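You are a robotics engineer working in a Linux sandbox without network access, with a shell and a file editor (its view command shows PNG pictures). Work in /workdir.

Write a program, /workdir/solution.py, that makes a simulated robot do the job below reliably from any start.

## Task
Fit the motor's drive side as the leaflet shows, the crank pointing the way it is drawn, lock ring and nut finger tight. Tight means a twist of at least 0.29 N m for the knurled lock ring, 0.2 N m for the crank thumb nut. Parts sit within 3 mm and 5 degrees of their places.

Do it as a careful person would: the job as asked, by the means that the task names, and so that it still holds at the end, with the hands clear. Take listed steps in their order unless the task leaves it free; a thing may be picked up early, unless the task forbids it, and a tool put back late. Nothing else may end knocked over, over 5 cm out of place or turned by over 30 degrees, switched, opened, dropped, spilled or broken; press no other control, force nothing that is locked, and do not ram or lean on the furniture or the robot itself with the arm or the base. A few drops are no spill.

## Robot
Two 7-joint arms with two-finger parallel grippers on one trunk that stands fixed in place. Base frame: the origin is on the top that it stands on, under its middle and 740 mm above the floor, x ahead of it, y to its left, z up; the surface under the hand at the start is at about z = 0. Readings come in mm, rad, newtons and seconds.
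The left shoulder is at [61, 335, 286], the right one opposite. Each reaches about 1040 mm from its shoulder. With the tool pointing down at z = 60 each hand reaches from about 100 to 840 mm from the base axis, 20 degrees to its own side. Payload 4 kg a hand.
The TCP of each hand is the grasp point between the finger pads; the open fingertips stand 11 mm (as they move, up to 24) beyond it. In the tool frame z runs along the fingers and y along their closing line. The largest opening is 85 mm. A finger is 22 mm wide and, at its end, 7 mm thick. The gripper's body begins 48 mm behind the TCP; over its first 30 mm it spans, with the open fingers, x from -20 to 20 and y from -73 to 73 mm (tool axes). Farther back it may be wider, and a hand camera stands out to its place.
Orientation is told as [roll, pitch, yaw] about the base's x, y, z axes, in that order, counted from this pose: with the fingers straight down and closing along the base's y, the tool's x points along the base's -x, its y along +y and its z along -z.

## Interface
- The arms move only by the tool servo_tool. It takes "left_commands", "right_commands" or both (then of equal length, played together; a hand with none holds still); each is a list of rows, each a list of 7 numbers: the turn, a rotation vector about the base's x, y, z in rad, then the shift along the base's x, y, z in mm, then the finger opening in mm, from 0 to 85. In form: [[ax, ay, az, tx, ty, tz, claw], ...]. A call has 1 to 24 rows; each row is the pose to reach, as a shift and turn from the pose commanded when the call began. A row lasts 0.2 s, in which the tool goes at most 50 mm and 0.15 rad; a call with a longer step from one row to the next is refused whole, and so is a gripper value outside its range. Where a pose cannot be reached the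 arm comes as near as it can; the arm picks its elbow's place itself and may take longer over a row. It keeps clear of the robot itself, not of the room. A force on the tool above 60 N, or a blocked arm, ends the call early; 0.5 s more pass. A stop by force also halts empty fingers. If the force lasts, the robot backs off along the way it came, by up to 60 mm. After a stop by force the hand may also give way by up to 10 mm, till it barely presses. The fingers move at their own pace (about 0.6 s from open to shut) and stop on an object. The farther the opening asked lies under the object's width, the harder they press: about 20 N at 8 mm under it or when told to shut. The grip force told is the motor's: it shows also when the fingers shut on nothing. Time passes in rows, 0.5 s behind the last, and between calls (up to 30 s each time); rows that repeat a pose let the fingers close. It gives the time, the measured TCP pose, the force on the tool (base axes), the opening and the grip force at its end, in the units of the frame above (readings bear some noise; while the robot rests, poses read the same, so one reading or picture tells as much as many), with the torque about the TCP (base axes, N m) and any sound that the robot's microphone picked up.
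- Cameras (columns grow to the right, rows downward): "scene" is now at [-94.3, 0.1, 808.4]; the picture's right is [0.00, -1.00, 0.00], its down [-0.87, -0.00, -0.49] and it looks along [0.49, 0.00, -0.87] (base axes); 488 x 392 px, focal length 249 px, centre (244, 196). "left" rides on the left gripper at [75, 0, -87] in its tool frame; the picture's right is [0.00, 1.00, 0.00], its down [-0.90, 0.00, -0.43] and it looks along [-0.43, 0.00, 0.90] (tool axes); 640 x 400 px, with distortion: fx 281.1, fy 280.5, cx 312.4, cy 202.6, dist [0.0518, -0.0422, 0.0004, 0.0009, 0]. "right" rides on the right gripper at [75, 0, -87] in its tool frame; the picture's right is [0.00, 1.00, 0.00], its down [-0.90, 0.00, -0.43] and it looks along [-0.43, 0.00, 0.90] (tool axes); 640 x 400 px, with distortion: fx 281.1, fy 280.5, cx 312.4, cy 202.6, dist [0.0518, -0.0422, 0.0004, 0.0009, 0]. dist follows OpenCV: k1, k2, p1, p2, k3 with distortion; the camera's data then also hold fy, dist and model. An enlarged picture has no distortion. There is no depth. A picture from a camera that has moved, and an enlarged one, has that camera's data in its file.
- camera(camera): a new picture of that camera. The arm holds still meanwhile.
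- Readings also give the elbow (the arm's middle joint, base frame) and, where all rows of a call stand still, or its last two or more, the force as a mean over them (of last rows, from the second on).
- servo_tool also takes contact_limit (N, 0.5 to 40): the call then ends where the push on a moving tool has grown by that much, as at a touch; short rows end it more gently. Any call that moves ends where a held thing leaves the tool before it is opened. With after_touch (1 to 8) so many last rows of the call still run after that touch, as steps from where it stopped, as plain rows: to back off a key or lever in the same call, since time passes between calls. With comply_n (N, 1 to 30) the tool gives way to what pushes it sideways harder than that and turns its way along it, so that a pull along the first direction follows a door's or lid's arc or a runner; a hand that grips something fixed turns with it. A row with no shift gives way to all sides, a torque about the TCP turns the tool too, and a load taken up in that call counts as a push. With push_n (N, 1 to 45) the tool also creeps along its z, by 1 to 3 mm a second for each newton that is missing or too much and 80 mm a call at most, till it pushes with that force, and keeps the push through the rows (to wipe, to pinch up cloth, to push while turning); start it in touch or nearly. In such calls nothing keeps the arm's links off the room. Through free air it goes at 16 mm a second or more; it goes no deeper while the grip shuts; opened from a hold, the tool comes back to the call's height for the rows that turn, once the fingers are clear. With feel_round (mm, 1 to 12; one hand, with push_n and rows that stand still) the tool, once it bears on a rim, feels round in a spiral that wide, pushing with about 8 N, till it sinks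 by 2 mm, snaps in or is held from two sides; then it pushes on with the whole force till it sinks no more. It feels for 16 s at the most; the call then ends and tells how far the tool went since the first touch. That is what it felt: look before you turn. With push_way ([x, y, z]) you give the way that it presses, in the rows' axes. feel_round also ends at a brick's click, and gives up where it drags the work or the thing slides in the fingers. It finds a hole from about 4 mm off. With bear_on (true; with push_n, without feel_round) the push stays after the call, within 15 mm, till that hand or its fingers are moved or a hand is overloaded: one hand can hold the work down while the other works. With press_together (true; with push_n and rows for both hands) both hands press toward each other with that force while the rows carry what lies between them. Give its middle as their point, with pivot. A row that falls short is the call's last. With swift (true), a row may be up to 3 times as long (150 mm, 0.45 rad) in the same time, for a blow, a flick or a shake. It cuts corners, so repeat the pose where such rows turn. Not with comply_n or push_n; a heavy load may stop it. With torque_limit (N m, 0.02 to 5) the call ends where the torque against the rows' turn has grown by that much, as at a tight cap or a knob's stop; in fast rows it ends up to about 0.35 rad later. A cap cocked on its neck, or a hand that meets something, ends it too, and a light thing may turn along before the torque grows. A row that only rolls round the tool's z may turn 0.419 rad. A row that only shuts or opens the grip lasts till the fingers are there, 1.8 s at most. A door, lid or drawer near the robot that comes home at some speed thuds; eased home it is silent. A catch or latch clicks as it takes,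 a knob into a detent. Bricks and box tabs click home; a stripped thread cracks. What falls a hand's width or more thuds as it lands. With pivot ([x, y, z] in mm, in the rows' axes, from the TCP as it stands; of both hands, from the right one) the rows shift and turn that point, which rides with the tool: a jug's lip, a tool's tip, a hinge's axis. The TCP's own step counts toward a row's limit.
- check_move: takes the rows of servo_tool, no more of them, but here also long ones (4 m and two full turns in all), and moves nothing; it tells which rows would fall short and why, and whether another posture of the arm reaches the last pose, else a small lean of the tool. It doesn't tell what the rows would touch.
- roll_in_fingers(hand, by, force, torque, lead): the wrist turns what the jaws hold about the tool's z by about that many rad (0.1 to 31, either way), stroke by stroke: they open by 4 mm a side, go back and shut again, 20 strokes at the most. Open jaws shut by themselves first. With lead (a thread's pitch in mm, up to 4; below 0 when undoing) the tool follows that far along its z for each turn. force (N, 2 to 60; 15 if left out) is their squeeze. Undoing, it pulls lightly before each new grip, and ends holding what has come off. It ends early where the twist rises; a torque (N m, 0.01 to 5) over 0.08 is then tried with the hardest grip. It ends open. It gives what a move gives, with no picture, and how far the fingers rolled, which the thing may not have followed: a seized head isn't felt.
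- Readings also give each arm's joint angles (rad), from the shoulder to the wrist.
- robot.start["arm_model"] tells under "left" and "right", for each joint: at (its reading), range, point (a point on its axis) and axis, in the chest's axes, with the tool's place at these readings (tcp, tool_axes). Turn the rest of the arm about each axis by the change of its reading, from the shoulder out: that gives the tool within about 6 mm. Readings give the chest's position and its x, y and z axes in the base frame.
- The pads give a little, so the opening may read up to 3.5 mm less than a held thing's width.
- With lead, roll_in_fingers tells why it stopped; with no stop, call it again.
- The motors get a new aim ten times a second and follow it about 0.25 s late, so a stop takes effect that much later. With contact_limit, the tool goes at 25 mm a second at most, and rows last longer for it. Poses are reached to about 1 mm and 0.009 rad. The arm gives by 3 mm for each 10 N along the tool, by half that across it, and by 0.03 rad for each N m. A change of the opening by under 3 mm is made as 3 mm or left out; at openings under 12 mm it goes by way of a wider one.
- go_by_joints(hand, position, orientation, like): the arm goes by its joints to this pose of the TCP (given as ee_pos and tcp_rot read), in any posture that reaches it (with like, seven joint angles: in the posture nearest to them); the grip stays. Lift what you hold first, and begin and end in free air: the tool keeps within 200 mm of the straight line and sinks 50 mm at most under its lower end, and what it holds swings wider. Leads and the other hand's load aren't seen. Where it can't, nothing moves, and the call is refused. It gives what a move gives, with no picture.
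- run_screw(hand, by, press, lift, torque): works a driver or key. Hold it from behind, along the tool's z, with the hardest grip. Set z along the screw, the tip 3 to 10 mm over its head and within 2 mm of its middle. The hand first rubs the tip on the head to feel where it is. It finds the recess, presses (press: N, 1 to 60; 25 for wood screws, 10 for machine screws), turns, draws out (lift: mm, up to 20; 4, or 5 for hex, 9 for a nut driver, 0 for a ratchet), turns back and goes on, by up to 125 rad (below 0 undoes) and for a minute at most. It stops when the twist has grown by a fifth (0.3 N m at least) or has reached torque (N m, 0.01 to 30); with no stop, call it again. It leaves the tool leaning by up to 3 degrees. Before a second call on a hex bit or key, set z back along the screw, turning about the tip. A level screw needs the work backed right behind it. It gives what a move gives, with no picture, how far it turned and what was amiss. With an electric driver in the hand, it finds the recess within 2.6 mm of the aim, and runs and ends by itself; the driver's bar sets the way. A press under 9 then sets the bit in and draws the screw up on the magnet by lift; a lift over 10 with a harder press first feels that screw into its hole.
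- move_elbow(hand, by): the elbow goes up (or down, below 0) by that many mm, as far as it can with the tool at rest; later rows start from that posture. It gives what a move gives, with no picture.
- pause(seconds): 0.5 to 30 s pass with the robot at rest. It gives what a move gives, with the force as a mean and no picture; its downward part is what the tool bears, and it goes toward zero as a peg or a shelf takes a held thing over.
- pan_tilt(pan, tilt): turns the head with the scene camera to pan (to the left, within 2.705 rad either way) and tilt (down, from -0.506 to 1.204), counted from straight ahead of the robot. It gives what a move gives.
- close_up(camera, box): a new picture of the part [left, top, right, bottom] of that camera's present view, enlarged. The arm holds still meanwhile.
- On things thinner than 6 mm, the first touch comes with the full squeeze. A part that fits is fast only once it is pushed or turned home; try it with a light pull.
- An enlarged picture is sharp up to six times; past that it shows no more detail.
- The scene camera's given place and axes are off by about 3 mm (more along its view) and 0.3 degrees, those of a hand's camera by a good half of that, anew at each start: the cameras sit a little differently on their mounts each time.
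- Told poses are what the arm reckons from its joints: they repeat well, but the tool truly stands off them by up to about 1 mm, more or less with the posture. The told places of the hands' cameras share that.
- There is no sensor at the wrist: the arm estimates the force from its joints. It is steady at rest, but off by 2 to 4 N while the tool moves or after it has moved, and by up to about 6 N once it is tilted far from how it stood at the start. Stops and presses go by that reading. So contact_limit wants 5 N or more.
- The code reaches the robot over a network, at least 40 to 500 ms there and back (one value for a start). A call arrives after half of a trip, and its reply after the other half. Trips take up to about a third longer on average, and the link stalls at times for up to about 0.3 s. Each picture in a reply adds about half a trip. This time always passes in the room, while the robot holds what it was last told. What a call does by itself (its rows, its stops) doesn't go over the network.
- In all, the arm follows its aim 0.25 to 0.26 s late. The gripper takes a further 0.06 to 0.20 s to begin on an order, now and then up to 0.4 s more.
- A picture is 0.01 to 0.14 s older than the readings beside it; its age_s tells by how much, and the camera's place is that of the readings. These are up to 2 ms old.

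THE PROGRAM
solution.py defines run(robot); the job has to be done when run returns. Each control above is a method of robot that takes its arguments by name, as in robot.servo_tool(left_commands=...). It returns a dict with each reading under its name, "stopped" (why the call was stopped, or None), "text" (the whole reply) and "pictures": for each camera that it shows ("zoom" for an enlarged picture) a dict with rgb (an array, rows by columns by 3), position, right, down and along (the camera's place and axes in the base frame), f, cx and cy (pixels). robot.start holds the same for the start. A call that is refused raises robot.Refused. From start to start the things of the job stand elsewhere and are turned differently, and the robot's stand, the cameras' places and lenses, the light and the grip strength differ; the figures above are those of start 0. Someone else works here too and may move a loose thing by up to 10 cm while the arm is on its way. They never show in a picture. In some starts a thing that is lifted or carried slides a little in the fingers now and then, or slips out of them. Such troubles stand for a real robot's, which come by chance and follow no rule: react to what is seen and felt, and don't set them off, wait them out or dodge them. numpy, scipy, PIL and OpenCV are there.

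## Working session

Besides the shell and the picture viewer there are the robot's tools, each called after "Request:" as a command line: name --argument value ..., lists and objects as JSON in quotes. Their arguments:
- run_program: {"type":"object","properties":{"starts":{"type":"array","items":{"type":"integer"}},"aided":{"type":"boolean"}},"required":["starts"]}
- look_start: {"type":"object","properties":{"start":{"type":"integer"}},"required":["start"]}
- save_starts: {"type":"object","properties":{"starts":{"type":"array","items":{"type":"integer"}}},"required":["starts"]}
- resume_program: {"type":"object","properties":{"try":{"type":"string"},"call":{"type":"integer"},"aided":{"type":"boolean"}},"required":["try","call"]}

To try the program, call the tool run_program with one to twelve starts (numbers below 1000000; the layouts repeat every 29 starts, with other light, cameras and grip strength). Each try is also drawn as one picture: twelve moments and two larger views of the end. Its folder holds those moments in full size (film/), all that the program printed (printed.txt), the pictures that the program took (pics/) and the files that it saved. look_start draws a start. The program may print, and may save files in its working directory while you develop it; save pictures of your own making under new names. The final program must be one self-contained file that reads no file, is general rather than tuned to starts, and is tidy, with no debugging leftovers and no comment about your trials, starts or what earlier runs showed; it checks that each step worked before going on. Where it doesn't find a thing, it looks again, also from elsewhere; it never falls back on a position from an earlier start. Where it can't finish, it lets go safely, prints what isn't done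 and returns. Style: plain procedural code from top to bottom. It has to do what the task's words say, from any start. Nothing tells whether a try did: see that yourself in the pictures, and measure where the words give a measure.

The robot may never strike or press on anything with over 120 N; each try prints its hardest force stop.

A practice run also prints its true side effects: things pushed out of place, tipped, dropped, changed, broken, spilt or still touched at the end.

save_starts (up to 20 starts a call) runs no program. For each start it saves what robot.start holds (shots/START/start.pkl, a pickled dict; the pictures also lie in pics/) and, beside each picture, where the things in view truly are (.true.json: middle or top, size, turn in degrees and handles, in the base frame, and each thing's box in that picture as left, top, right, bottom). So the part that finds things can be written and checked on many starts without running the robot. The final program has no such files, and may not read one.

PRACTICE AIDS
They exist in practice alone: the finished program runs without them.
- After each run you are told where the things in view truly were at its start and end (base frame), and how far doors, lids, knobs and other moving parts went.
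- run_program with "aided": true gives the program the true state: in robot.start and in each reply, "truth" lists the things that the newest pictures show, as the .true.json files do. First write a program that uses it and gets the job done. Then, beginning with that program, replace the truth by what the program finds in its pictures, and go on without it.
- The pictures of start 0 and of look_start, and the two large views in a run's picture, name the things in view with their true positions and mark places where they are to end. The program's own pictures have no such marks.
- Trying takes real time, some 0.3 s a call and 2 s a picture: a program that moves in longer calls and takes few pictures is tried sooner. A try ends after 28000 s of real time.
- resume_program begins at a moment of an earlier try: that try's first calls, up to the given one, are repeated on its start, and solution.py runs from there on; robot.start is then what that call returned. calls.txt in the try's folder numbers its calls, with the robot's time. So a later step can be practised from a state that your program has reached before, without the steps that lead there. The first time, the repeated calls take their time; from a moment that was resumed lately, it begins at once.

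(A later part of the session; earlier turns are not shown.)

```bash
cd /workdir && ls && wc -l src/*.py && cat src/s1_base.py src/s0_parts.py
```

```text
__pycache__
body.py
cal.py
cal2.py
col.py
dim.json
dv.py
e1.py
he.pkl
he.py
last.sh
lib.py
m1.py
m2.py
m3.py
mk.sh
models.py
nt.sh
off.py
pics
q.py
resume_tail.py
rs.py
runs
sh.py
shots
solution.py
src
start0
t1.py
t2.py
t3.py
tab.py
tl.py
v.py
   33 src/debug.py
   28 src/s0_parts.py
  218 src/s1_base.py
   52 src/s2_pic.py
  167 src/s3_fit.py
   89 src/s3_shape.py
  187 src/s4_plan.py
  189 src/s5_find.py
  293 src/s6_job.py
 1256 total
import cv2
import numpy as np
from scipy.spatial.transform import Rotation

HANDS = ("left", "right")
SIDE = {"left": 1, "right": -1}
OTHER = {"left": "right", "right": "left"}
DOWN = np.diag([-1.0, 1.0, -1.0, 1.0])
UPPER_ARM, FOREARM, WRIST = 421.0, 314.0, 310.0
FINGER_HALF = 11.0

now = {}


class Trouble(Exception):
    """A step that did not work."""


# ---------------------------------------------------------------- frames

def shift(x=0.0, y=0.0, z=0.0):
    frame = np.eye(4)
    frame[:3, 3] = x, y, z
    return frame


def turn(x=0.0, y=0.0, z=0.0):
    frame = np.eye(4)
    frame[:3, :3] = Rotation.from_rotvec([x, y, z]).as_matrix()
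    return frame


def apply(frame, points):
    return np.asarray(points, float) @ frame[:3, :3].T + frame[:3, 3]


def turn_between(start, end):
    return Rotation.from_matrix(end[:3, :3] @ start[:3, :3].T).as_rotvec()


def swing_to(axis):
    """The shortest turn that takes the upright to this axis, as a rotation vector."""
    sine = np.hypot(axis[0], axis[1])
    return np.array([-axis[1], axis[0], 0.0]) * np.arctan2(sine, axis[2]) / max(sine, 1e-9)


def tilt_of(frame):
    return np.arccos(np.clip(abs(frame[2, 2]), 0, 1))


def yaw_of(frame):
    level = turn(*-swing_to(frame[:3, 2])) @ frame
    return np.arctan2(level[1, 0], level[0, 0])


def gap(one, other):
    return np.linalg.norm(one[:3, 3] - other[:3, 3])


def angle_gap(one, other):
    return np.linalg.norm(turn_between(one, other))


def wrap(angle, period=2 * np.pi):
    return (angle + period / 2) % period - period / 2


# ---------------------------------------------------------------- the arms

def call(control, **arguments):
    reply = getattr(now["robot"], control)(**arguments)
    now.update(reply)
    return reply


def tool(hand):
    frame = shift(*now[hand + "_ee_pos"])
    frame[:3, :3] = Rotation.from_euler("xyz", now[hand + "_tcp_rot"]).as_matrix()
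    return frame @ DOWN


def shoulder(hand):
    points = np.array(now["arm_model"][hand]["point"])
    return np.array([points[0, 0], points[0, 1], points[1, 2]]) + now["chest position"]


def tip_reach(opening):
    """How far the fingertips stand beyond the TCP."""
    return np.interp(opening, [10, 27, 40, 55, 70, 85], [24.2, 23.6, 22.4, 20.0, 16.1, 10.9])


def to_polar(hand, pose):
    """Wrist radius and bearing about the shoulder, TCP height, wrist roll and the tool's lean."""
    out = apply(pose, [0, 0, -WRIST]) - shoulder(hand)
    bearing = np.arctan2(out[1], out[0])
    roll = wrap(yaw_of(pose @ DOWN) - bearing - np.pi)
    return np.array([np.hypot(out[0], out[1]), bearing, pose[2, 3], roll, *swing_to(-pose[:3, 2])[:2]])


def from_polar(hand, polar):
    radius, bearing, height, roll, lean_x, lean_y = polar
    pose = turn(lean_x, lean_y) @ turn(z=roll + bearing + np.pi) @ DOWN
    wrist = shoulder(hand)[:2] + radius * np.array([np.cos(bearing), np.sin(bearing)])
    pose[:3, 3] = *(wrist + WRIST * pose[:2, 2]), height
    return pose


def present_polar(hand):
    polar = to_polar(hand, tool(hand))
    by_joint = -SIDE[hand] * now[hand + "_joint angles"][6]
    polar[3] = by_joint + wrap(polar[3] - by_joint)
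    return polar


def line(start, end, step=30.0):
    """Poses along the straight way between two poses, without the first."""
    way, spin = end[:3, 3] - start[:3, 3], turn_between(start, end)
    count = int(max(1, np.ceil(np.linalg.norm(way) / step), np.ceil(np.linalg.norm(spin) / 0.12)))
    poses = []
    for share in np.arange(1, count + 1) / count:
        pose = turn(*spin * share) @ start
        pose[:3, 3] = start[:3, 3] + way * share
        poses.append(pose)
    return poses


def arc(hand, start, end, step=35.0):
    """Poses along a way round the shoulder, on which the wrist never winds past its stop."""
    marks = [from_polar(hand, start + (end - start) * share) for share in np.linspace(0, 1, 9)]
    length, spin = max(map(gap, marks, marks[1:])), max(map(angle_gap, marks, marks[1:]))
    count = int(max(1, np.ceil(8 * length / step), np.ceil(8 * spin / 0.13)))
    return [from_polar(hand, start + (end - start) * (k + 1) / count) for k in range(count)]


def rows_for(hand, poses):
    here, rows, last = tool(hand), [], np.zeros(3)
    for pose in poses:
        spin = turn_between(here, pose)
        last = spin if np.linalg.norm(spin - last) < np.pi else spin * (1 - 2 * np.pi / np.linalg.norm(spin))
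        rows.append([*map(float, last), *map(float, pose[:3, 3] - here[:3, 3]), now["claw"][hand]])
    return rows


def in_reach(hand, poses):
    picks = np.unique(np.linspace(0, len(poses) - 1, 24).round().astype(int))
    try:
        reply = now["robot"].check_move(**{hand + "_commands": rows_for(hand, [poses[k] for k in picks])})
    except now["robot"].Refused as refusal:
        note("refused %s" % refusal)
        return False
    note("check " + str([value for key, value in reply.items() if "fall short" in key])[:300]) if any("fall short" in key for key in reply) else 0
    return not any("fall short" in key for key in reply)


def servo(hand, poses, **options):
    """One call along these poses. Tells why it was stopped, if it was."""
    return call("servo_tool", **{hand + "_commands": rows_for(hand, poses)}, **options)["stopped"]


def follow(hand, poses):
    for first in range(0, len(poses), 20):
        batch = poses[first:first + 20]
        if first:
            batch = line(tool(hand), batch[0], 45.0)[:4] + batch[1:]
        stopped = servo(hand, batch)
        if stopped:
            raise Trouble("the %s arm was stopped: %s" % (hand, stopped))
        if gap(tool(hand), batch[-1]) > 12:
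            raise Trouble("the %s arm fell short" % hand)


def move(hand, pose, step=30.0):
    follow(hand, line(tool(hand), pose, step))


def set_claw(hand, opening):
    now["claw"][hand] = float(opening)
    servo(hand, [tool(hand)])


def route(hand, pose, height):
    """Three legs of poses: up to a height, round to over a pose, and down to it."""
    start, end = present_polar(hand), to_polar(hand, pose)
    high_start, high_end = start.copy(), end.copy()
    high_start[2], high_end[2] = max(start[2], height), max(end[2], height)
    return [arc(hand, a, b) if np.abs(a - b).max() > 1e-6 else []
            for a, b in ((start, high_start), (high_start, high_end), (high_end, end))]


def upright_joints(hand, pose):
    """Joint angles near which the elbow stands straight over the line from shoulder to wrist."""
    radius, bearing, _, roll = to_polar(hand, pose)[:4]
    rise = apply(pose, [0, 0, -WRIST])[2] - shoulder(hand)[2]
    span = np.hypot(radius, rise)
    bend = np.arccos(np.clip((span ** 2 - UPPER_ARM ** 2 - FOREARM ** 2) / (2 * UPPER_ARM * FOREARM), -1, 1))
    lift = np.arctan2(radius, rise) - np.arctan2(FOREARM * np.sin(bend), UPPER_ARM + FOREARM * np.cos(bend))
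    return [-SIDE[hand] * bearing, lift, 0.0, bend, 0.0, np.pi - lift - bend, -SIDE[hand] * roll]


def elbow_aside(hand):
    bearing = to_polar(hand, tool(hand))[1]
    out = np.array(now[hand + "_elbow"]) - shoulder(hand)
    return out[1] * np.cos(bearing) - out[0] * np.sin(bearing)


def by_joints(hand, pose):
    try:
        call("go_by_joints", hand=hand, position=pose[:3, 3].tolist(),
             orientation=Rotation.from_matrix((pose @ DOWN)[:3, :3]).as_euler("xyz").tolist(),
             like=[float(angle) for angle in upright_joints(hand, pose)])
    except now["robot"].Refused:
        call("move_elbow", hand=hand, by=100)


def raise_elbow(hand):
    """Bring an elbow that has wandered sideways back up, with the empty hand high."""
    if abs(elbow_aside(hand)) > 60:
        by_joints(hand, tool(hand))

BOARD_TOP, PLATE_TOP, HEX_TOP, THREAD_TOP, SHAFT_TOP, SQUARE_TOP, STUD_TOP = 9.0, 127.0, 163.0, 177.0, 187.0, 202.4, 216.0
LOOK_BACK, OVER_SPINDLE, LOWEST_OVER_STUD = 120.0, 262.0, 170.0
SPOKED = ("chainring", "guard")
FINDING_ORDER = ("chainring", "guard", "seal", "lock ring", "nut", "bush", "crank", "spacer")
THREADS = {"lock ring": {"pitch": 1.0, "twist": 0.29}, "nut": {"pitch": 1.25, "twist": 0.2}}

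# The parts in the leaflet's order, in mm. seat: the underside's height when fitted; entry: where its close fit begins.
# face, tint: radius and colour of the top face; tilt: how far a ring may tip over an edge, 0 for parts that have a heading.
# width, opening: of the fingers in and before the grip; tips, grip top: the heights between which they may hold it.
PARTS = {
    "seal": {"seat": 127.5, "entry": HEX_TOP, "radius": 26.0, "height": 9.0, "face": 23.7, "tint": (0.67, -0.32), "tilt": 0.4,
             "width": 29.0, "opening": 64.0, "tips": 0.8, "grip top": 9.0},
    "spacer": {"seat": 136.0, "entry": HEX_TOP, "radius": 26.0, "height": 9.0, "face": 23.7, "tint": (0.0, 0.0), "tilt": 0.4,
               "width": 52.0, "opening": 64.0, "tips": 0.8, "grip top": 9.0},
    "chainring": {"seat": 131.5, "entry": HEX_TOP - 13, "radius": 75.0, "height": 23.0, "face": 24.5, "tint": (-0.74, 0.62), "tilt": 0.0,
                  "width": 55.9, "opening": 66.0, "tips": 14.5, "grip top": 23.0},
    "guard": {"seat": 143.0, "entry": HEX_TOP - 12, "radius": 82.0, "height": 22.0, "face": 24.5, "tint": (0.0, 0.0), "tilt": 0.0,
              "width": 55.9, "opening": 66.0, "tips": 14.5, "grip top": 22.0},
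    "lock ring": {"seat": 165.5, "entry": THREAD_TOP, "radius": 23.5, "height": 11.0, "face": 19.5, "tint": (1.45, -0.11), "tilt": 0.4,
                  "width": 46.4, "opening": 59.0, "tips": 1.5, "grip top": 11.0},
    "bush": {"seat": 177.0, "entry": SHAFT_TOP, "radius": 14.0, "height": 9.0, "face": 11.7, "tint": (0.27, -0.95), "tilt": 0.6,
             "width": 28.0, "opening": 41.0, "tips": 0.8, "grip top": 9.0},
    "crank": {"seat": 186.0, "entry": SQUARE_TOP, "radius": 17.5, "length": 152.0, "height": 18.0, "face": 13.0, "tint": (0.0, 0.0), "tilt": 0.0,
              "width": 26.0, "opening": 42.0, "tips": 1.0, "grip top": 16.0},
    "nut": {"seat": 204.0, "entry": STUD_TOP, "radius": 13.5, "height": 14.0, "face": 9.0, "tint": (-0.74, 0.62), "tilt": 0.8,
            "width": 27.0, "opening": 40.0, "tips": 2.0, "grip top": 14.0},
}
```

```bash
cd /workdir && cat src/s6_job.py src/debug.py mk.sh
```

```text
# ---------------------------------------------------------------- taking and setting down

def feel_to(hand, pose, limit=7.0):
    """Go straight to a pose, but stop at a touch; tells how far short the tool stayed."""
    poses = line(tool(hand), pose, 10.0) + [pose]
    stopped = servo(hand, poses, contact_limit=limit)
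    note("feel_to", short=gap(tool(hand), pose), stopped=(stopped or "")[:70], force=now[hand + "_ft_force"])
    return gap(tool(hand), pose)


def grips_something(hand):
    return now[hand + "_grasp_force"] > 2.2


def still_held(hand):
    if not grips_something(hand):
        raise Trouble("the %s slipped out" % now["held"][hand][0])


def squeezed_seal(hand):
    """The seal gives in the grip; it springs round again once it is on the spindle."""
    return now["held"][hand][0] == "seal" and now[hand + "_opening"] < 48


def let_go(hand, opening, rise):
    set_claw(hand, opening)
    now["held"][hand] = None
    move(hand, shift(z=rise) @ tool(hand))


def hover(name, pose):
    """Bring a hand to where it can look at a part on its way to the best grip."""
    now["claw"] = {hand: PARTS[name]["opening"] for hand in HANDS}
    choices = [(cost, hand, grip @ shift(z=-LOOK_BACK)) for cost, hand, grip in grip_choices(name, pose)]
    hand, back = first_way(choices, lambda back: line(back, back @ shift(z=LOOK_BACK)))
    note("hover " + hand, back, choices=len(choices), best=choices[0][0], lean=np.degrees(tilt_of(back)), elbow=elbow_aside(hand))
    return hand, back @ shift(z=LOOK_BACK)


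def take(name):
    """Grip a part and lift it; tells with which hand."""
    hand, _ = hover(name, now["places"][name])
    seen = sight(hand, name, now["places"][name], 25)
    for _ in range(3):
        planned = seen
        hand, grip = hover(name, planned)
        follow(hand, line(tool(hand), grip @ shift(z=-45)) + [grip @ shift(z=-45)])
        seen = sight(hand, name, planned, 10)
        if gap(seen, planned) < 4 and angle_gap(seen, planned) < 0.1:
            break
    grip = seen @ np.linalg.inv(planned) @ grip
    now["failed grips"].append((hand, grip))
    move(hand, grip @ shift(z=-25))
    if feel_to(hand, grip) > 3:
        raise Trouble("the fingers met something beside the %s" % name)
    hold = np.linalg.inv(tool(hand)) @ seen
    set_claw(hand, PARTS[name]["width"] - (3 if name == "seal" else 11))
    note("shut", opening=now[hand + "_opening"], force=now[hand + "_grasp_force"])
    if not grips_something(hand) or not -6 < now[hand + "_opening"] - PARTS[name]["width"] < 4:
        set_claw(hand, PARTS[name]["opening"])
        raise Trouble("the fingers did not get the %s" % name)
    now["held"][hand] = name, hold
    now["failed grips"].pop()
    del now["places"][name]
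    move(hand, shift(z=50) @ tool(hand), 15)
    return hand


def check_hold(hand):
    """See how the part really sits in the fingers."""
    still_held(hand)
    if squeezed_seal(hand):
        look(hand, apply(tool(hand) @ now["held"][hand][1], outline_of("seal", 12)))
        return
    name, hold = now["held"][hand]
    pose, yaw_doubt = tool(hand) @ hold, 0.001 if PARTS[name]["tilt"] else 0.04
    picture = look(hand, apply(pose, outline_of(name, 8)))
    about = shift(*apply(tool(hand), [0, 0, 18]))
    poses = [about @ turn(*tool(hand)[:3, 1] * pitch) @ np.linalg.inv(about) @ pose for pitch in (0, -0.1, 0.1, -0.2, 0.2)]
    pose, share = match(picture, SHAPES[name], poses + [shift(z=-4) @ pose], 9, [3, 3, 3, 0.04, 0.04, yaw_doubt])
    hold = np.linalg.inv(tool(hand)) @ pose
    note("hold " + name, pose, share, name=name, moved=np.linalg.inv(now["held"][hand][1]) @ hold, pitch=np.degrees(tilt_of(hold)))
    if share < 0.3:
        raise Trouble("the %s is not to be seen in the fingers" % name)
    if tilt_of(hold) < 0.03:
        square = tool(hand) @ shift(*hold[:3, 3]) @ DOWN @ turn(z=yaw_of(DOWN @ hold))
        pose = refine([picture], SHAPES[name], square, [3, 3, 3, 1e-4, 1e-4, yaw_doubt])[0]
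    now["held"][hand] = name, np.linalg.inv(tool(hand)) @ pose


def fit_for_fitting(hand):
    name, hold = now["held"][hand]
    if name == "crank" and not (hold[0, 0] < 0 and hold[0, 3] < 62):
        return False
    return tilt_of(hold) < (0.05 if name in THREADS else 0.1)


def set_down(hand):
    """Lay the held part flat on a free spot from which it can be taken squarely."""
    name, hold = now["held"][hand]
    blocks, outline = blocks_but(name), swept_hand(PARTS[name]["opening"])
    choices = []
    for x in np.arange(130, 520, 30):
        for y in np.arange(-480, 500, 30):
            for yaw in np.arange(8) * np.pi / 4:
                place = shift(x, y) @ turn(z=yaw)
                foot = apply(place, outline_of(name, 16))[::2]
                if np.ptp(ground(foot)) > 0 or distances(foot, blocks)[0].min() < 8:
                    continue
                pose = shift(z=ground(foot)[0]) @ place @ np.linalg.inv(hold)
                again = place @ grip_spots(name)[0][0] @ DOWN
                cost = strain(hand, pose) + min(strain(each, again) for each in HANDS) + gap(pose, tool(hand)) / 25
                if cost < np.inf:
                    choices.append((cost + crowding(apply(pose, outline), blocks), hand, shift(z=35) @ pose))
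    choices = sorted([choice for choice in choices if choice[0] < np.inf], key=lambda choice: choice[0])
    _, above = first_way(choices, lambda above: line(above, shift(z=-35) @ above))
    note("set down", above, choices=len(choices))
    feel_to(hand, shift(z=-38) @ above, 6)
    pose = tool(hand) @ hold
    now["places"][name] = shift(*pose[:2, 3], ground(pose[:3, 3])) @ turn(z=0 if PARTS[name]["tilt"] else yaw_of(pose))
    let_go(hand, PARTS[name]["opening"], 50)


# ---------------------------------------------------------------- fitting

def seat_of(hand, name):
    return now["spindle by"][hand] @ shift(z=PARTS[name]["seat"])


def present(hand):
    """Carry the held part to just over the stud; gives its pose there, turned to suit the spindle."""
    name, hold = now["held"][hand]
    turns = 1 if name == "crank" else 6 if name in SPOKED else 24
    over = now["spindle by"][hand] @ shift(z=STUD_TOP + 12)
    goals = [over @ turn(z=2 * np.pi * k / turns) for k in range(turns)]
    choices = [(strain(hand, goal @ np.linalg.inv(hold)), hand, goal @ np.linalg.inv(hold)) for goal in goals]
    choices = sorted([choice for choice in choices if choice[0] < np.inf], key=lambda choice: choice[0])
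    _, pose = first_way(choices, lambda pose: line(pose, shift(z=-70) @ pose))
    return pose @ hold


def lower(hand, goal):
    """Slide the held part down the spindle, feeling about where it catches."""
    if squeezed_seal(hand):
        feel_to(hand, shift(z=STUD_TOP - 9 - goal[2, 3]) @ goal @ np.linalg.inv(now["held"][hand][1]))
        set_claw(hand, 2 * PARTS["seal"]["radius"] - 11)
        servo(hand, [tool(hand)] * 3)
        if squeezed_seal(hand):
            raise Trouble("the seal has not sprung round")
        check_hold(hand)
    name, hold = now["held"][hand]
    end = max(PARTS[name]["seat"] - 1, LOWEST_OVER_STUD + goal[2, 3] - (goal @ np.linalg.inv(hold))[2, 3])
    enough = PARTS[name]["entry"] - 2 if name in THREADS else end + 4
    nudges = [shift()] + [shift(size * np.cos(way), size * np.sin(way)) @ turn(z=0 if PARTS[name]["tilt"] else 0.025 * np.cos(3 * way))
                          for size in (1.0, 2.2) for way in np.arange(6) * np.pi / 3]
    for nudge in nudges:
        level = shift(z=-goal[2, 3]) @ goal @ nudge
        height = (tool(hand) @ hold)[2, 3] + (0 if nudge is nudges[0] else 2.5)
        move(hand, shift(z=height) @ level @ np.linalg.inv(hold))
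        feel_to(hand, shift(z=end) @ level @ np.linalg.inv(hold))
        still_held(hand)
        note("lowered", tool(hand) @ hold, enough=enough)
        if (tool(hand) @ hold)[2, 3] < enough:
            return
    raise Trouble("the %s does not go onto the spindle" % name)


def screw_down(hand, name):
    """Turn a threaded part until it is tight."""
    for _ in range(6):
        reply = call("roll_in_fingers", hand=hand, by=31, force=20, torque=THREADS[name]["twist"] + 0.2, lead=THREADS[name]["pitch"])
        note("roll", tool(hand), rolled=reply.get("fingers rolled"), stopped=reply["stopped"], torque=now[hand + "_wrist_torque"], opening=now[hand + "_opening"])
        if reply["stopped"]:
            break


def on_spindle(hand, name):
    """Look from above; gives the pose of the part on the spindle, or None if it is not there."""
    spindle, part = now["spindle by"][hand], PARTS[name]
    picture = look(hand, np.vstack([apply(spindle @ shift(z=z), outline_of(name, 6)) for z in (part["seat"], STUD_TOP - 10)]))
    picture["screens"] = placed(spindle, SHAPES["motor"])["solids"]
    turns = postures(name) if name != "crank" else [turn(z=yaw) for yaw in np.radians(np.arange(-12, 13, 2))]
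    poses = [spindle @ shift(z=z + middle_of(name)[2]) @ each @ shift(z=-middle_of(name)[2])
             for z in np.arange(part["seat"], STUD_TOP + 3, 5) for each in turns
             if tilt_of(each) < (0.65 if z > part["entry"] - 12 else 0.01)]
    doubt = [2, 2, 3, 0.08, 0.08, 0.001 if part["tilt"] else 0.03]
    fits = [refine([picture], SHAPES[name], pose, doubt) for _, pose in slide(picture, SHAPES[name], poses, 2)[:12]]
    home = refine([picture], SHAPES[name], seat_of(hand, name), [1, 1, 2, 0.01, 0.01, doubt[5]])
    fits = [fit for fit in [(home[0], 1.25 * home[1])] + fits if right_colour(picture, name, fit[0])]
    pose, share = max(fits, key=lambda fit: fit[1], default=(None, 0.0))
    note("on spindle " + name, pose, share, name=name, home=home[1])
    return pose if share > 0.33 else None


def is_home(hand, name, pose):
    seat = seat_of(hand, name)
    period = 2 * np.pi if name == "crank" else np.pi / 3
    turned = 0 if PARTS[name]["tilt"] else abs(wrap(yaw_of(pose) - yaw_of(seat), period))
    return abs(pose[2, 3] - seat[2, 3]) < 2.5 and tilt_of(pose) < 0.07 and turned < 0.08


def take_again(hand, name, pose):
    """Grip a part that hangs on the spindle, at the two ends of the line about which it is tipped."""
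    part = PARTS[name]
    width = 2 * part["radius"] if part["tilt"] else part["width"]
    middle = apply(pose, [0, 0, part["height"] / 2])
    level = shift(*middle[:2], max(middle[2] - part["height"] / 2, part["seat"])) @ turn(z=yaw_of(pose))
    spots = [spot for spot, cost in grip_spots(name) if cost == 0]
    grips = [level @ spot @ shift(z=part["tips"] + tip_reach(width)) @ DOWN for spot in spots]
    grip = min(grips, key=lambda grip: strain(hand, grip) + 500 * abs(grip[:3, 1] @ pose[:3, 2]))
    grip[2, 3] = max(grip[2, 3], LOWEST_OVER_STUD)
    now["claw"][hand] = width + 16
    first_way([(0, hand, shift(z=OVER_SPINDLE - grip[2, 3]) @ grip)])
    if feel_to(hand, grip) > 4:
        raise Trouble("the fingers met something beside the %s" % name)
    now["held"][hand] = name, np.linalg.inv(tool(hand)) @ pose
    set_claw(hand, width - 11)
    note("again", tool(hand), opening=now[hand + "_opening"], force=now[hand + "_grasp_force"])
    check_hold(hand)


def put_on(hand, goal):
    """Lower the held part to its seat, screw it down if it has a thread, let go and look."""
    name = now["held"][hand][0]
    lower(hand, goal)
    if name in THREADS:
        screw_down(hand, name)
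    let_go(hand, now[hand + "_opening"] + 12, OVER_SPINDLE + 10 - tool(hand)[2, 3])
    set_claw(hand, 85)
    pose = on_spindle(hand, name)
    if pose is None or not is_home(hand, name, pose):
        raise Trouble("the %s is not in its seat" % name)


def fetch(name):
    """Get a loose part square into a hand, by way of a free spot if it lies awkwardly."""
    for _ in range(3):
        if name not in now["places"]:
            survey([name])
        if name not in now["places"]:
            raise Trouble("the %s is not to be seen" % name)
        hand = take(name)
        check_hold(hand)
        if fit_for_fitting(hand):
            return hand
        set_down(hand)
    raise Trouble("the %s does not sit square in the fingers" % name)


def fit(name):
    hand = fetch(name)
    goal = present(hand)
    check_hold(hand)
    put_on(hand, goal)


def get_clear(hand):
    """After trouble: lift the hand, and lay down what it still holds."""
    if not grips_something(hand):
        now["held"][hand] = None
    over_motor = np.linalg.norm(tool(hand)[:2, 3] - now["spindle"][:2, 3]) < 120
    move(hand, shift(z=max(0.0, (OVER_SPINDLE + 10 if over_motor else 110) - tool(hand)[2, 3])) @ tool(hand))
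    if now["held"][hand]:
        set_down(hand)


def run(robot):
    now.update(robot.start, robot=robot, lenses=dict(robot.start["pictures"]), fitted=[], places={})
    now.update({"claw": dict.fromkeys(HANDS, 85.0), "held": dict.fromkeys(HANDS), "failed grips": [], "false finds": {},
                "start tools": {hand: tool(hand) for hand in HANDS}, "spindle by": {},
                "camera error": {camera: np.zeros(3) for camera in now["lenses"]}})
    find_motor()
    for hand in HANDS:
        raise_elbow(hand)
    for hand in HANDS:
        calibrate(hand)
    survey(PARTS)
    for name in PARTS:
        for attempt in range(4):
            try:
                fit(name)
                now["fitted"].append(name)
                break
            except Trouble as trouble:
                note("TROUBLE %s" % trouble)
                for hand in HANDS:
                    get_clear(hand)
        else:
            return
    for hand in HANDS:
        park(hand)


import pickle as _pickle, time as _time, traceback as _tb
_TRUE = {'seal':'dust seal','spacer':'chainring spacer','chainring':'dished chainring','guard':'chain guard','lock ring':'knurled lock ring','bush':'spindle bush','crank':'short crank','nut':'crank thumb nut'}
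_out = open('notes.txt', 'w'); _log = []; _t0 = _time.time()
def _f(v):
    if isinstance(v, np.ndarray) and v.shape == (4, 4):
        return "[%.1f %.1f %.1f] tilt(%.1f %.1f) yaw %.1f" % (*v[:3, 3], *np.degrees(swing_to(v[:3, 2] * np.sign(v[2, 2]))[:2]), np.degrees(yaw_of(v if v[2, 2] > 0 else v @ DOWN)))
    if isinstance(v, np.ndarray) or isinstance(v, list) and v and not isinstance(v[0], str): return str(np.round(v, 2).tolist())
    return "%.2f" % v if isinstance(v, (float, np.floating)) else str(v)
def note(*values, **named):
    try: _note(*values, **named)
    except Exception as e: print('note failed', e, file=_out)
def _note(*values, **named):
    text, values = (values[0], values[1:]) if values else (None, ())
    if text is None:
        _log.append(dict(pic={k: v for k, v in named['pic'].items()}, cam=named['cam'], t=now['t'], tool=tool(named['cam']) if named['cam'] in HANDS else None,
                         truth=now.get('truth'), notes=[], fitted=list(now['fitted']), held=dict(now['held']), spindle=now.get('spindle'), opening=now.get(named['cam'] + '_opening')))
        return
    name = named.pop('name', None); extra = ''
    if _log: _log[-1]['notes'].append((text, values, named, name))
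    for o in now.get('truth') or []:
        if name and o['name'] == _TRUE[name] and values[0] is not None:
            extra = ' | true %s t%s y%s err %s' % (o['centre'], o['tilt'], o['yaw'], np.round(apply(values[0], [74 if name == 'crank' else 0, 0, PARTS[name]['height'] / 2]) - o['centre'], 1))
    print("%.0f #%d" % (now['t'], len(_log) - 1), text, *map(_f, values), *("%s=%s" % (k, _f(v)) for k, v in named.items()), extra, flush=True, file=_out)
_run = run
def run(robot):
    try: _run(robot)
    except Exception: _tb.print_exc(file=_out); print('CRASH', _tb.format_exc()[-150:])
    print('END fitted', len(now.get('fitted', [])), 't %.0f' % now['t'], 'real %.0f' % (_time.time() - _t0), 'cpu %.0f' % _time.process_time())
    _out.close()
    for e in _log: e['pic']['rgb'] = cv2.imencode('.png', e['pic']['rgb'])[1]
    _pickle.dump(_log, open('log.pkl', 'wb'))
cd /workdir
cat src/s1_base.py src/s0_parts.py src/s2_pic.py src/s3_shape.py src/s3_fit.py src/s4_plan.py src/s5_find.py src/s6_job.py > body.py
if [ "$1" = final ]; then grep -v '^ *note(' body.py > solution.py; else cat body.py src/debug.py $1 > solution.py; fi
python3 -m py_compile solution.py && (python3 -m pyflakes solution.py 2>/dev/null; true)
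```

```bash
cd /workdir && cat src/s2_pic.py src/s3_shape.py src/s3_fit.py
```

```text
# ---------------------------------------------------------------- pictures

def project(picture, points):
    """Pixel columns and rows of points; whole numbers are the pixels' middles."""
    rays = np.asarray(points, float) - picture["position"]
    depth = np.maximum(rays @ picture["along"], 1.0)
    x, y = rays @ picture["right"] / depth, rays @ picture["down"] / depth
    if picture.get("dist") is not None:
        square = np.minimum(x * x + y * y, 2.0)
        bulge = 1 + picture["dist"][0] * square + picture["dist"][1] * square ** 2
        x, y = x * bulge, y * bulge
    return np.stack([picture["cx"] + picture["f"] * x, picture["cy"] + picture.get("fy", picture["f"]) * y], -1) - 0.5


def lens_of(camera):
    """Where a camera is and how it sees, without taking a picture."""
    lens = dict(now["lenses"][camera])
    if camera in HANDS:
        ride = tool(camera) @ np.linalg.inv(now["start tools"][camera])
        lens["position"] = apply(ride, lens["position"])
        for axis in ("right", "down", "along"):
            lens[axis] = ride[:3, :3] @ lens[axis]
    return lens


def look(camera, points):
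    """An enlarged picture that takes in these points, as far as the camera sees them."""
    lens = lens_of(camera)
    size = np.array(lens["rgb"].shape[1::-1], float)
    pixels = np.clip(project(lens, points), 0, size)
    low, high = pixels.min(0), pixels.max(0)
    half = size / 2 * np.clip(((high - low) / size).max(), 1 / 6, 1)
    middle = np.clip((low + high) / 2, half, size - half)
    box = [int(round(edge)) for edge in (*(middle - half), *(middle + half))]
    picture = dict(call("close_up", camera=camera, box=box)["pictures"]["zoom"])
    axes = tool(camera)[:3, :3] if camera in HANDS else np.eye(3)
    picture["position"] = picture["position"] + axes @ now["camera error"][camera]
    if camera in HANDS:
        picture["fingers"] = np.zeros(picture["rgb"].shape[:2], np.uint8)
        for finger in apply(tool(camera), hand_points(now[camera + "_opening"])[:24]).reshape(2, 12, 3):
            cv2.fillConvexPoly(picture["fingers"], cv2.convexHull(project(picture, finger).astype(np.int32)), 1)
    note(pic=picture, cam=camera)
    return picture


def drum(middle, radius, low, high):
    """Points round an upright drum."""
    angles = np.arange(12) * np.pi / 6
    return np.array([[middle[0] + radius * np.cos(a), middle[1] + radius * np.sin(a), z]
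                     for a in angles for z in (low, high)])


# ---------------------------------------------------------------- shapes, as the edges that a camera sees

def shape(points=np.zeros((0, 3)), tangents=np.zeros((0, 3)), solids=()):
    return {"points": np.asarray(points, float), "tangents": np.asarray(tangents, float), "solids": list(solids)}


def joined(*shapes):
    return shape(np.vstack([each["points"] for each in shapes]), np.vstack([each["tangents"] for each in shapes]),
                 [solid for each in shapes for solid in each["solids"]])


def placed(frame, each):
    back = np.linalg.inv(frame)
    return shape(apply(frame, each["points"]), each["tangents"] @ frame[:3, :3].T,
                 [(solid[0] @ back, *solid[1:]) for solid in each["solids"]])


def around(count, each):
    return joined(*[placed(turn(z=2 * np.pi * k / count), each) for k in range(count)])


def stroke(start, end, count):
    start, way = np.array(start, float), np.subtract(end, start)
    return shape(start + np.outer((np.arange(count) + 0.5) / count, way), np.tile(way / np.linalg.norm(way), (count, 1)))


def bow(radius, z, first, last, count):
    angles = np.radians(first + (last - first) * (np.arange(count) + 0.5) / count)
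    cos, sin = np.cos(angles), np.sin(angles)
    return shape(np.column_stack([radius * cos, radius * sin, np.full(count, z)]), np.column_stack([-sin, cos, 0 * cos]))


def mirrored(each):
    return joined(each, placed(np.diag([1.0, -1.0, 1.0, 1.0]), each))


def rim(radius, z, sides=0):
    """A circle, or a polygon with a flat towards x at this distance from its middle."""
    if not sides:
        return bow(radius, z, 0, 360, 12 * int(np.clip(radius // 5 + 2, 1 if radius < 3.5 else 2, 8)))
    half = 0.9 * radius * np.tan(np.pi / sides)
    return around(sides, stroke((radius, -half, z), (radius, half, z), 8))


def solid(outer, low, high, sides=0, inner=0.0, inner_sides=0):
    """A prism that hides the edges behind it."""
    return shape(solids=[(np.eye(4), outer, sides, inner, inner_sides, low, high)])


def post(radius, low, high, sides=0, bevel=0.0):
    return joined(rim(radius - bevel, high, sides), rim(radius, low, sides), solid(radius - bevel, low, high, sides))


def tube(outer, inner, low, high, sides=0, bevel=0.0):
    return joined(rim(outer - bevel, high), rim(outer, low), rim(inner, high, sides), rim(inner, low, sides),
                  solid(outer - max(bevel, 0), low, high, 0, inner, sides))


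def spoked(hub_low, hub_top, inner, spoke_root, spoke_end):
    spokes = around(6, joined(mirrored(stroke(spoke_root, spoke_end, 8)), bow(inner, 1.5, 9, 51, 12)))
    return joined(tube(27.35, 18.85, hub_low, hub_top, sides=6), spokes)


def motor_shape():
    plate = joined(bow(66.0, 123.8, -103, 103, 48), placed(shift(-62.2), bow(51.6, 123.8, 103, 257, 24)),
                   mirrored(stroke((-15.3, 64.2, 123.8), (-74.2, 50.2, 123.8), 12)))
    screws = [placed(shift(x, y), rim(2.75, 128.7)) for x, y in ((50.5, 29.1), (10.1, 57.4), (-80.4, 39.6))]
    return joined(plate, mirrored(joined(*screws)), post(20.95, 127, 133.6), post(17.77, 133.6, HEX_TOP, sides=6),
                  post(16.3, HEX_TOP, THREAD_TOP), post(8.95, THREAD_TOP, SHAFT_TOP),
                  post(6.22, SHAFT_TOP, SQUARE_TOP, sides=4), post(4.0, SQUARE_TOP, STUD_TOP - 1), rim(2.95, STUD_TOP))


TOOTH = joined(mirrored(stroke((72.25, 2.55, 1.5), (73.25, 2.15, 1.5), 1)), bow(68.9, 1.5, 4.9, 5.1, 1))
SHAPES = {
    "motor": motor_shape(),
    "seal": tube(26.03, 21.33, 0.65, 8.65, bevel=0.4),
    "spacer": tube(26.03, 21.33, 0.65, 8.7, bevel=0.57),
    "chainring": joined(spoked(13.1, 22.9, 61.4, (31, 7.6, 13.2), (58.4, 5.8, 3.0)), around(36, TOOTH),
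                        solid(68, 0, 1.5, inner=61.5)),
    "guard": joined(spoked(12.3, 21.7, 65.9, (31, 8.35, 13.4), (62.9, 6.35, 4.3)), rim(82.1, 1.3),
                    solid(82, 0, 1.3, inner=66)),
    "lock ring": tube(23.2, 16.7, 0.1, 10.75),
    "bush": tube(13.97, 9.55, 0.5, 8.9, bevel=0.26),
    "crank": joined(tube(16.7, 6.68, 0, 18.2, sides=4), placed(shift(152), joined(rim(12.8, 15.8), rim(6.7, 15.8))),
                    mirrored(stroke((16, 13.8, 13.8), (134, 10.4, 13.8), 24))),
    "nut": tube(13.55, 4.47, 0, 13.6),
}


# ---------------------------------------------------------------- fitting shapes to pictures

def reach_across(points, sides):
    radius = np.hypot(points[..., 0], points[..., 1])
    return radius * np.cos(wrap(np.arctan2(points[..., 1], points[..., 0]), 2 * np.pi / sides)) if sides else radius


def hidden(points, eye, solids):
    """Which points have a solid between them and the eye."""
    rays = eye - points
    gone = np.zeros(len(points), bool)
    for frame, outer, sides, inner, inner_sides, low, high in solids:
        start, way = apply(frame, points), rays @ frame[:3, :3].T
        rise = np.where(np.abs(way[:, 2]) < 1e-6, 1e-6, way[:, 2])
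        ends = np.clip((np.array([[low + 0.1], [high - 0.1]]) - start[:, 2]) / rise, 0, 1)
        shares = ends[0] + np.linspace(0, 1, 7)[:, None] * (ends[1] - ends[0])
        samples = start + shares[..., None] * way
        inside = reach_across(samples, sides) < outer - 0.1
        if inner:
            inside &= reach_across(samples, inner_sides) > inner + 0.1
        gone |= inside.any(0) & (ends[0] != ends[1])
    return gone


def contrast(picture):
    """The picture's colour gradients, as the parts xx, xy and yy of their products, against the grain."""
    if "contrast" not in picture:
        smooth = cv2.GaussianBlur(np.log(picture["rgb"].astype(np.float32) + 25), (0, 0), 1.0)
        dx, dy = cv2.Sobel(smooth, -1, 1, 0) / 8, cv2.Sobel(smooth, -1, 0, 1) / 8
        products = np.dstack([(dx * dx).mean(2), (dx * dy).mean(2), (dy * dy).mean(2)])
        grain = np.percentile(np.sqrt(products[..., 0] + products[..., 2]), 40)
        picture["contrast"] = products / np.float32(2.2 * grain + 0.002) ** 2
    return picture["contrast"]


def sample(image, pixels):
    pixels = pixels.astype(np.float32)
    return cv2.remap(image, pixels[..., 0], pixels[..., 1], cv2.INTER_LINEAR)


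def seen_edges(picture, model, pose):
    """The points of a shape that the camera can see, and their tangents, in the shape's own frame."""
    each = placed(pose, model)
    pixels = project(picture, each["points"])
    keep = ((pixels > 3) & (pixels < np.array(picture["rgb"].shape[1::-1]) - 4)).all(1)
    keep &= ~hidden(each["points"], picture["position"], each["solids"] + picture.get("screens", []))
    if "fingers" in picture:
        keep &= sample(picture["fingers"], pixels[None])[0] == 0
    return model["points"][keep], model["tangents"][keep]


def drawn(picture, edges, pose):
    """Places in space, pixels and the pixels' normals of edge points."""
    points = apply(pose, edges[0])
    pixels = project(picture, points)
    along = project(picture, points + 0.1 * edges[1] @ pose[:3, :3].T) - pixels
    return points, pixels, along[:, ::-1] * [1, -1] / np.maximum(np.linalg.norm(along, axis=1, keepdims=True), 1e-9)


def pixels_per_mm(picture, point):
    return picture["f"] / max((point - picture["position"]) @ picture["along"], 20.0)


def nearest_edges(picture, pixels, normals, spread):
    """For each point the likeliest sharp edge along its normal: how many pixels off, and how sure."""
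    reach = int(2.5 * spread) + 5
    offsets = np.arange(-reach, reach + 1.0)
    products = sample(contrast(picture), pixels[:, None] + offsets[:, None] * normals[:, None])
    cos2, sin2 = normals[:, :1] ** 2 - normals[:, 1:] ** 2, 2 * normals[:, :1] * normals[:, 1:]
    aligned = (products[..., 0] - products[..., 2]) * cos2 + 2 * products[..., 1] * sin2
    strength = np.sqrt(np.maximum(2.5 * aligned - 1.5 * (products[..., 0] + products[..., 2]), 0))
    before, middle, after = strength[:, 2:-4], strength[:, 3:-3], strength[:, 4:-2]
    sharp = np.maximum(middle - 0.8 * np.minimum(strength[:, :-6], strength[:, 6:]), 0)
    sure = np.where((middle >= before) & (middle > after), sharp ** 2 / (sharp ** 2 + 1) * (0.8 + 0.2 * sharp / (sharp + 6)), 0)
    off = offsets[3:-3] + np.clip((after - before) / np.maximum(2 * (2 * middle - before - after), 1e-6), -0.5, 0.5)
    sure = sure * np.exp(-0.5 * (off / spread) ** 2)
    best = sure.argmax(1)[:, None]
    return np.take_along_axis(off, best, 1)[:, 0], np.take_along_axis(sure, best, 1)[:, 0]


def refine(pictures, model, pose, doubt, spreads=(1.5, 1.0, 0.7, 0.5, 0.35, 0.25, 0.25), prior=None):
    """Draw a shape onto the pictures' edges. doubt: how far it may be from the prior, in mm and rad, by axis.

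    Gives the pose and the share of the shape's edges that lie on edges of the pictures.
    """
    prior = pose if prior is None else prior
    stiffness = np.diag(1 / np.square(doubt))
    for count, spread in enumerate(spreads):
        if count % 3 == 0:
            edges = [seen_edges(picture, model, pose) for picture in pictures]
        weights = stiffness.copy()
        pull = stiffness @ np.concatenate([prior[:3, 3] - pose[:3, 3], turn_between(pose, prior)])
        shares = []
        for picture, seen in zip(pictures, edges):
            if len(seen[0]) < 12:
                continue
            points, pixels, normals = drawn(picture, seen, pose)
            scale = pixels_per_mm(picture, points.mean(0))
            off, sure = nearest_edges(picture, pixels, normals, np.hypot(spread * scale, 0.7))
            slope = np.column_stack([((project(picture, points + step) - pixels) * normals).sum(1) for step in np.eye(3)])
            slope = np.hstack([slope, np.cross(points - pose[:3, 3], slope)])
            trust = sure * 40 / len(sure) / np.hypot(0.5 * spread * scale, 0.4) ** 2
            weights += slope.T @ (slope * trust[:, None])
            pull += slope.T @ (off * trust)
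            shares.append(sure.mean() * min(1.0, len(sure) / (0.3 * len(model["points"]))))
        if not shares:
            return pose, 0.0
        step = np.linalg.solve(weights, pull)
        pose = shift(*pose[:3, 3] + step[:3]) @ turn(*step[3:]) @ shift(*-pose[:3, 3]) @ pose
    return pose, float(np.mean(shares))


def edge_field(picture):
    """Thin, sharp edges as complex numbers: their sureness, turned by twice their normal's angle."""
    if "field" not in picture:
        xx, xy, yy = np.moveaxis(contrast(picture), 2, 0)
        doubled = xx - yy + 2j * xy
        strength = np.sqrt(np.abs(doubled))
        normal = np.dstack([np.cos(np.angle(doubled) / 2), np.sin(np.angle(doubled) / 2)])
        grid = np.dstack(np.meshgrid(np.arange(xx.shape[1]), np.arange(xx.shape[0])))
        beside = {step: sample(strength, grid + step * normal) for step in (-3, -1, 1, 3)}
        sharp = np.maximum(strength - 0.8 * np.minimum(beside[-3], beside[3]), 0)
        sure = np.where((strength >= beside[-1]) & (strength > beside[1]), sharp ** 2 / (sharp ** 2 + 1), 0)
        sure *= (0.7 + 0.3 * sharp / (sharp + 6)) / np.abs(normal).max(2)
        picture["field"] = (np.dstack([doubled.real, doubled.imag]) * (sure / (strength ** 2 + 1e-6))[..., None]).astype(np.float32)
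    return picture["field"]


def slide(picture, model, poses, reach, blur=0.8, heed=1.0):
    """Slide each pose across the picture by up to reach mm; gives (score, pose) where it matches best."""
    scale = pixels_per_mm(picture, apply(poses[0], model["points"].mean(0)))
    shrink = min(1.0, 1.1 / (blur * scale))
    field = cv2.GaussianBlur(edge_field(picture) * np.float32(heed), (0, 0), blur * scale) * np.float32(2.5 * blur * scale)
    field = cv2.resize(field, None, fx=shrink, fy=shrink, interpolation=cv2.INTER_LINEAR)
    steps = int(reach * scale * shrink) + 1
    field = np.pad(field, ((steps + 1, steps + 1), (steps + 1, steps + 1), (0, 0)))
    found = []
    for pose in poses:
        edges = seen_edges(picture, model, pose)
        if len(edges[0]) < 12:
            continue
        points, pixels, normals = drawn(picture, edges, pose)
        column, row = np.round((pixels + 0.5) * shrink + 0.5).astype(int).T
        stencil = np.zeros((np.ptp(row) + 1, np.ptp(column) + 1, 2), np.float32)
        np.add.at(stencil, (row - row.min(), column - column.min()),
                  np.column_stack([normals[:, 0] ** 2 - normals[:, 1] ** 2, 2 * normals[:, 0] * normals[:, 1]]))
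        window = field[row.min():row.max() + 2 * steps + 1, column.min():column.max() + 2 * steps + 1]
        _, score, _, place = cv2.minMaxLoc(cv2.matchTemplate(window, stencil, cv2.TM_CCORR))
        middle = points.mean(0)
        goal = on_level(picture, project(picture, middle) + (np.array(place) - steps) / shrink, middle[2])
        found.append((score / max(len(row), 0.3 * len(model["points"])), shift(*goal - middle) @ pose))
    return sorted(found, key=lambda pair: -pair[0])


def on_level(picture, pixel, height):
    """The point at this height that an enlarged picture shows at this pixel."""
    ray = (picture["along"] + (pixel[0] + 0.5 - picture["cx"]) / picture["f"] * picture["right"]
           + (pixel[1] + 0.5 - picture["cy"]) / picture.get("fy", picture["f"]) * picture["down"])
    return picture["position"] + ray * (height - picture["position"][2]) / min(ray[2], -1e-3)


def match(picture, model, poses, reach, doubt, best=6):
    """The pose near one of these that fits the picture best, and its share of matched edges."""
    fits = [refine([picture], model, pose, doubt) for _, pose in slide(picture, model, poses, reach)[:best]]
    return max(fits, key=lambda fit: fit[1], default=(poses[0], 0.0))
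```

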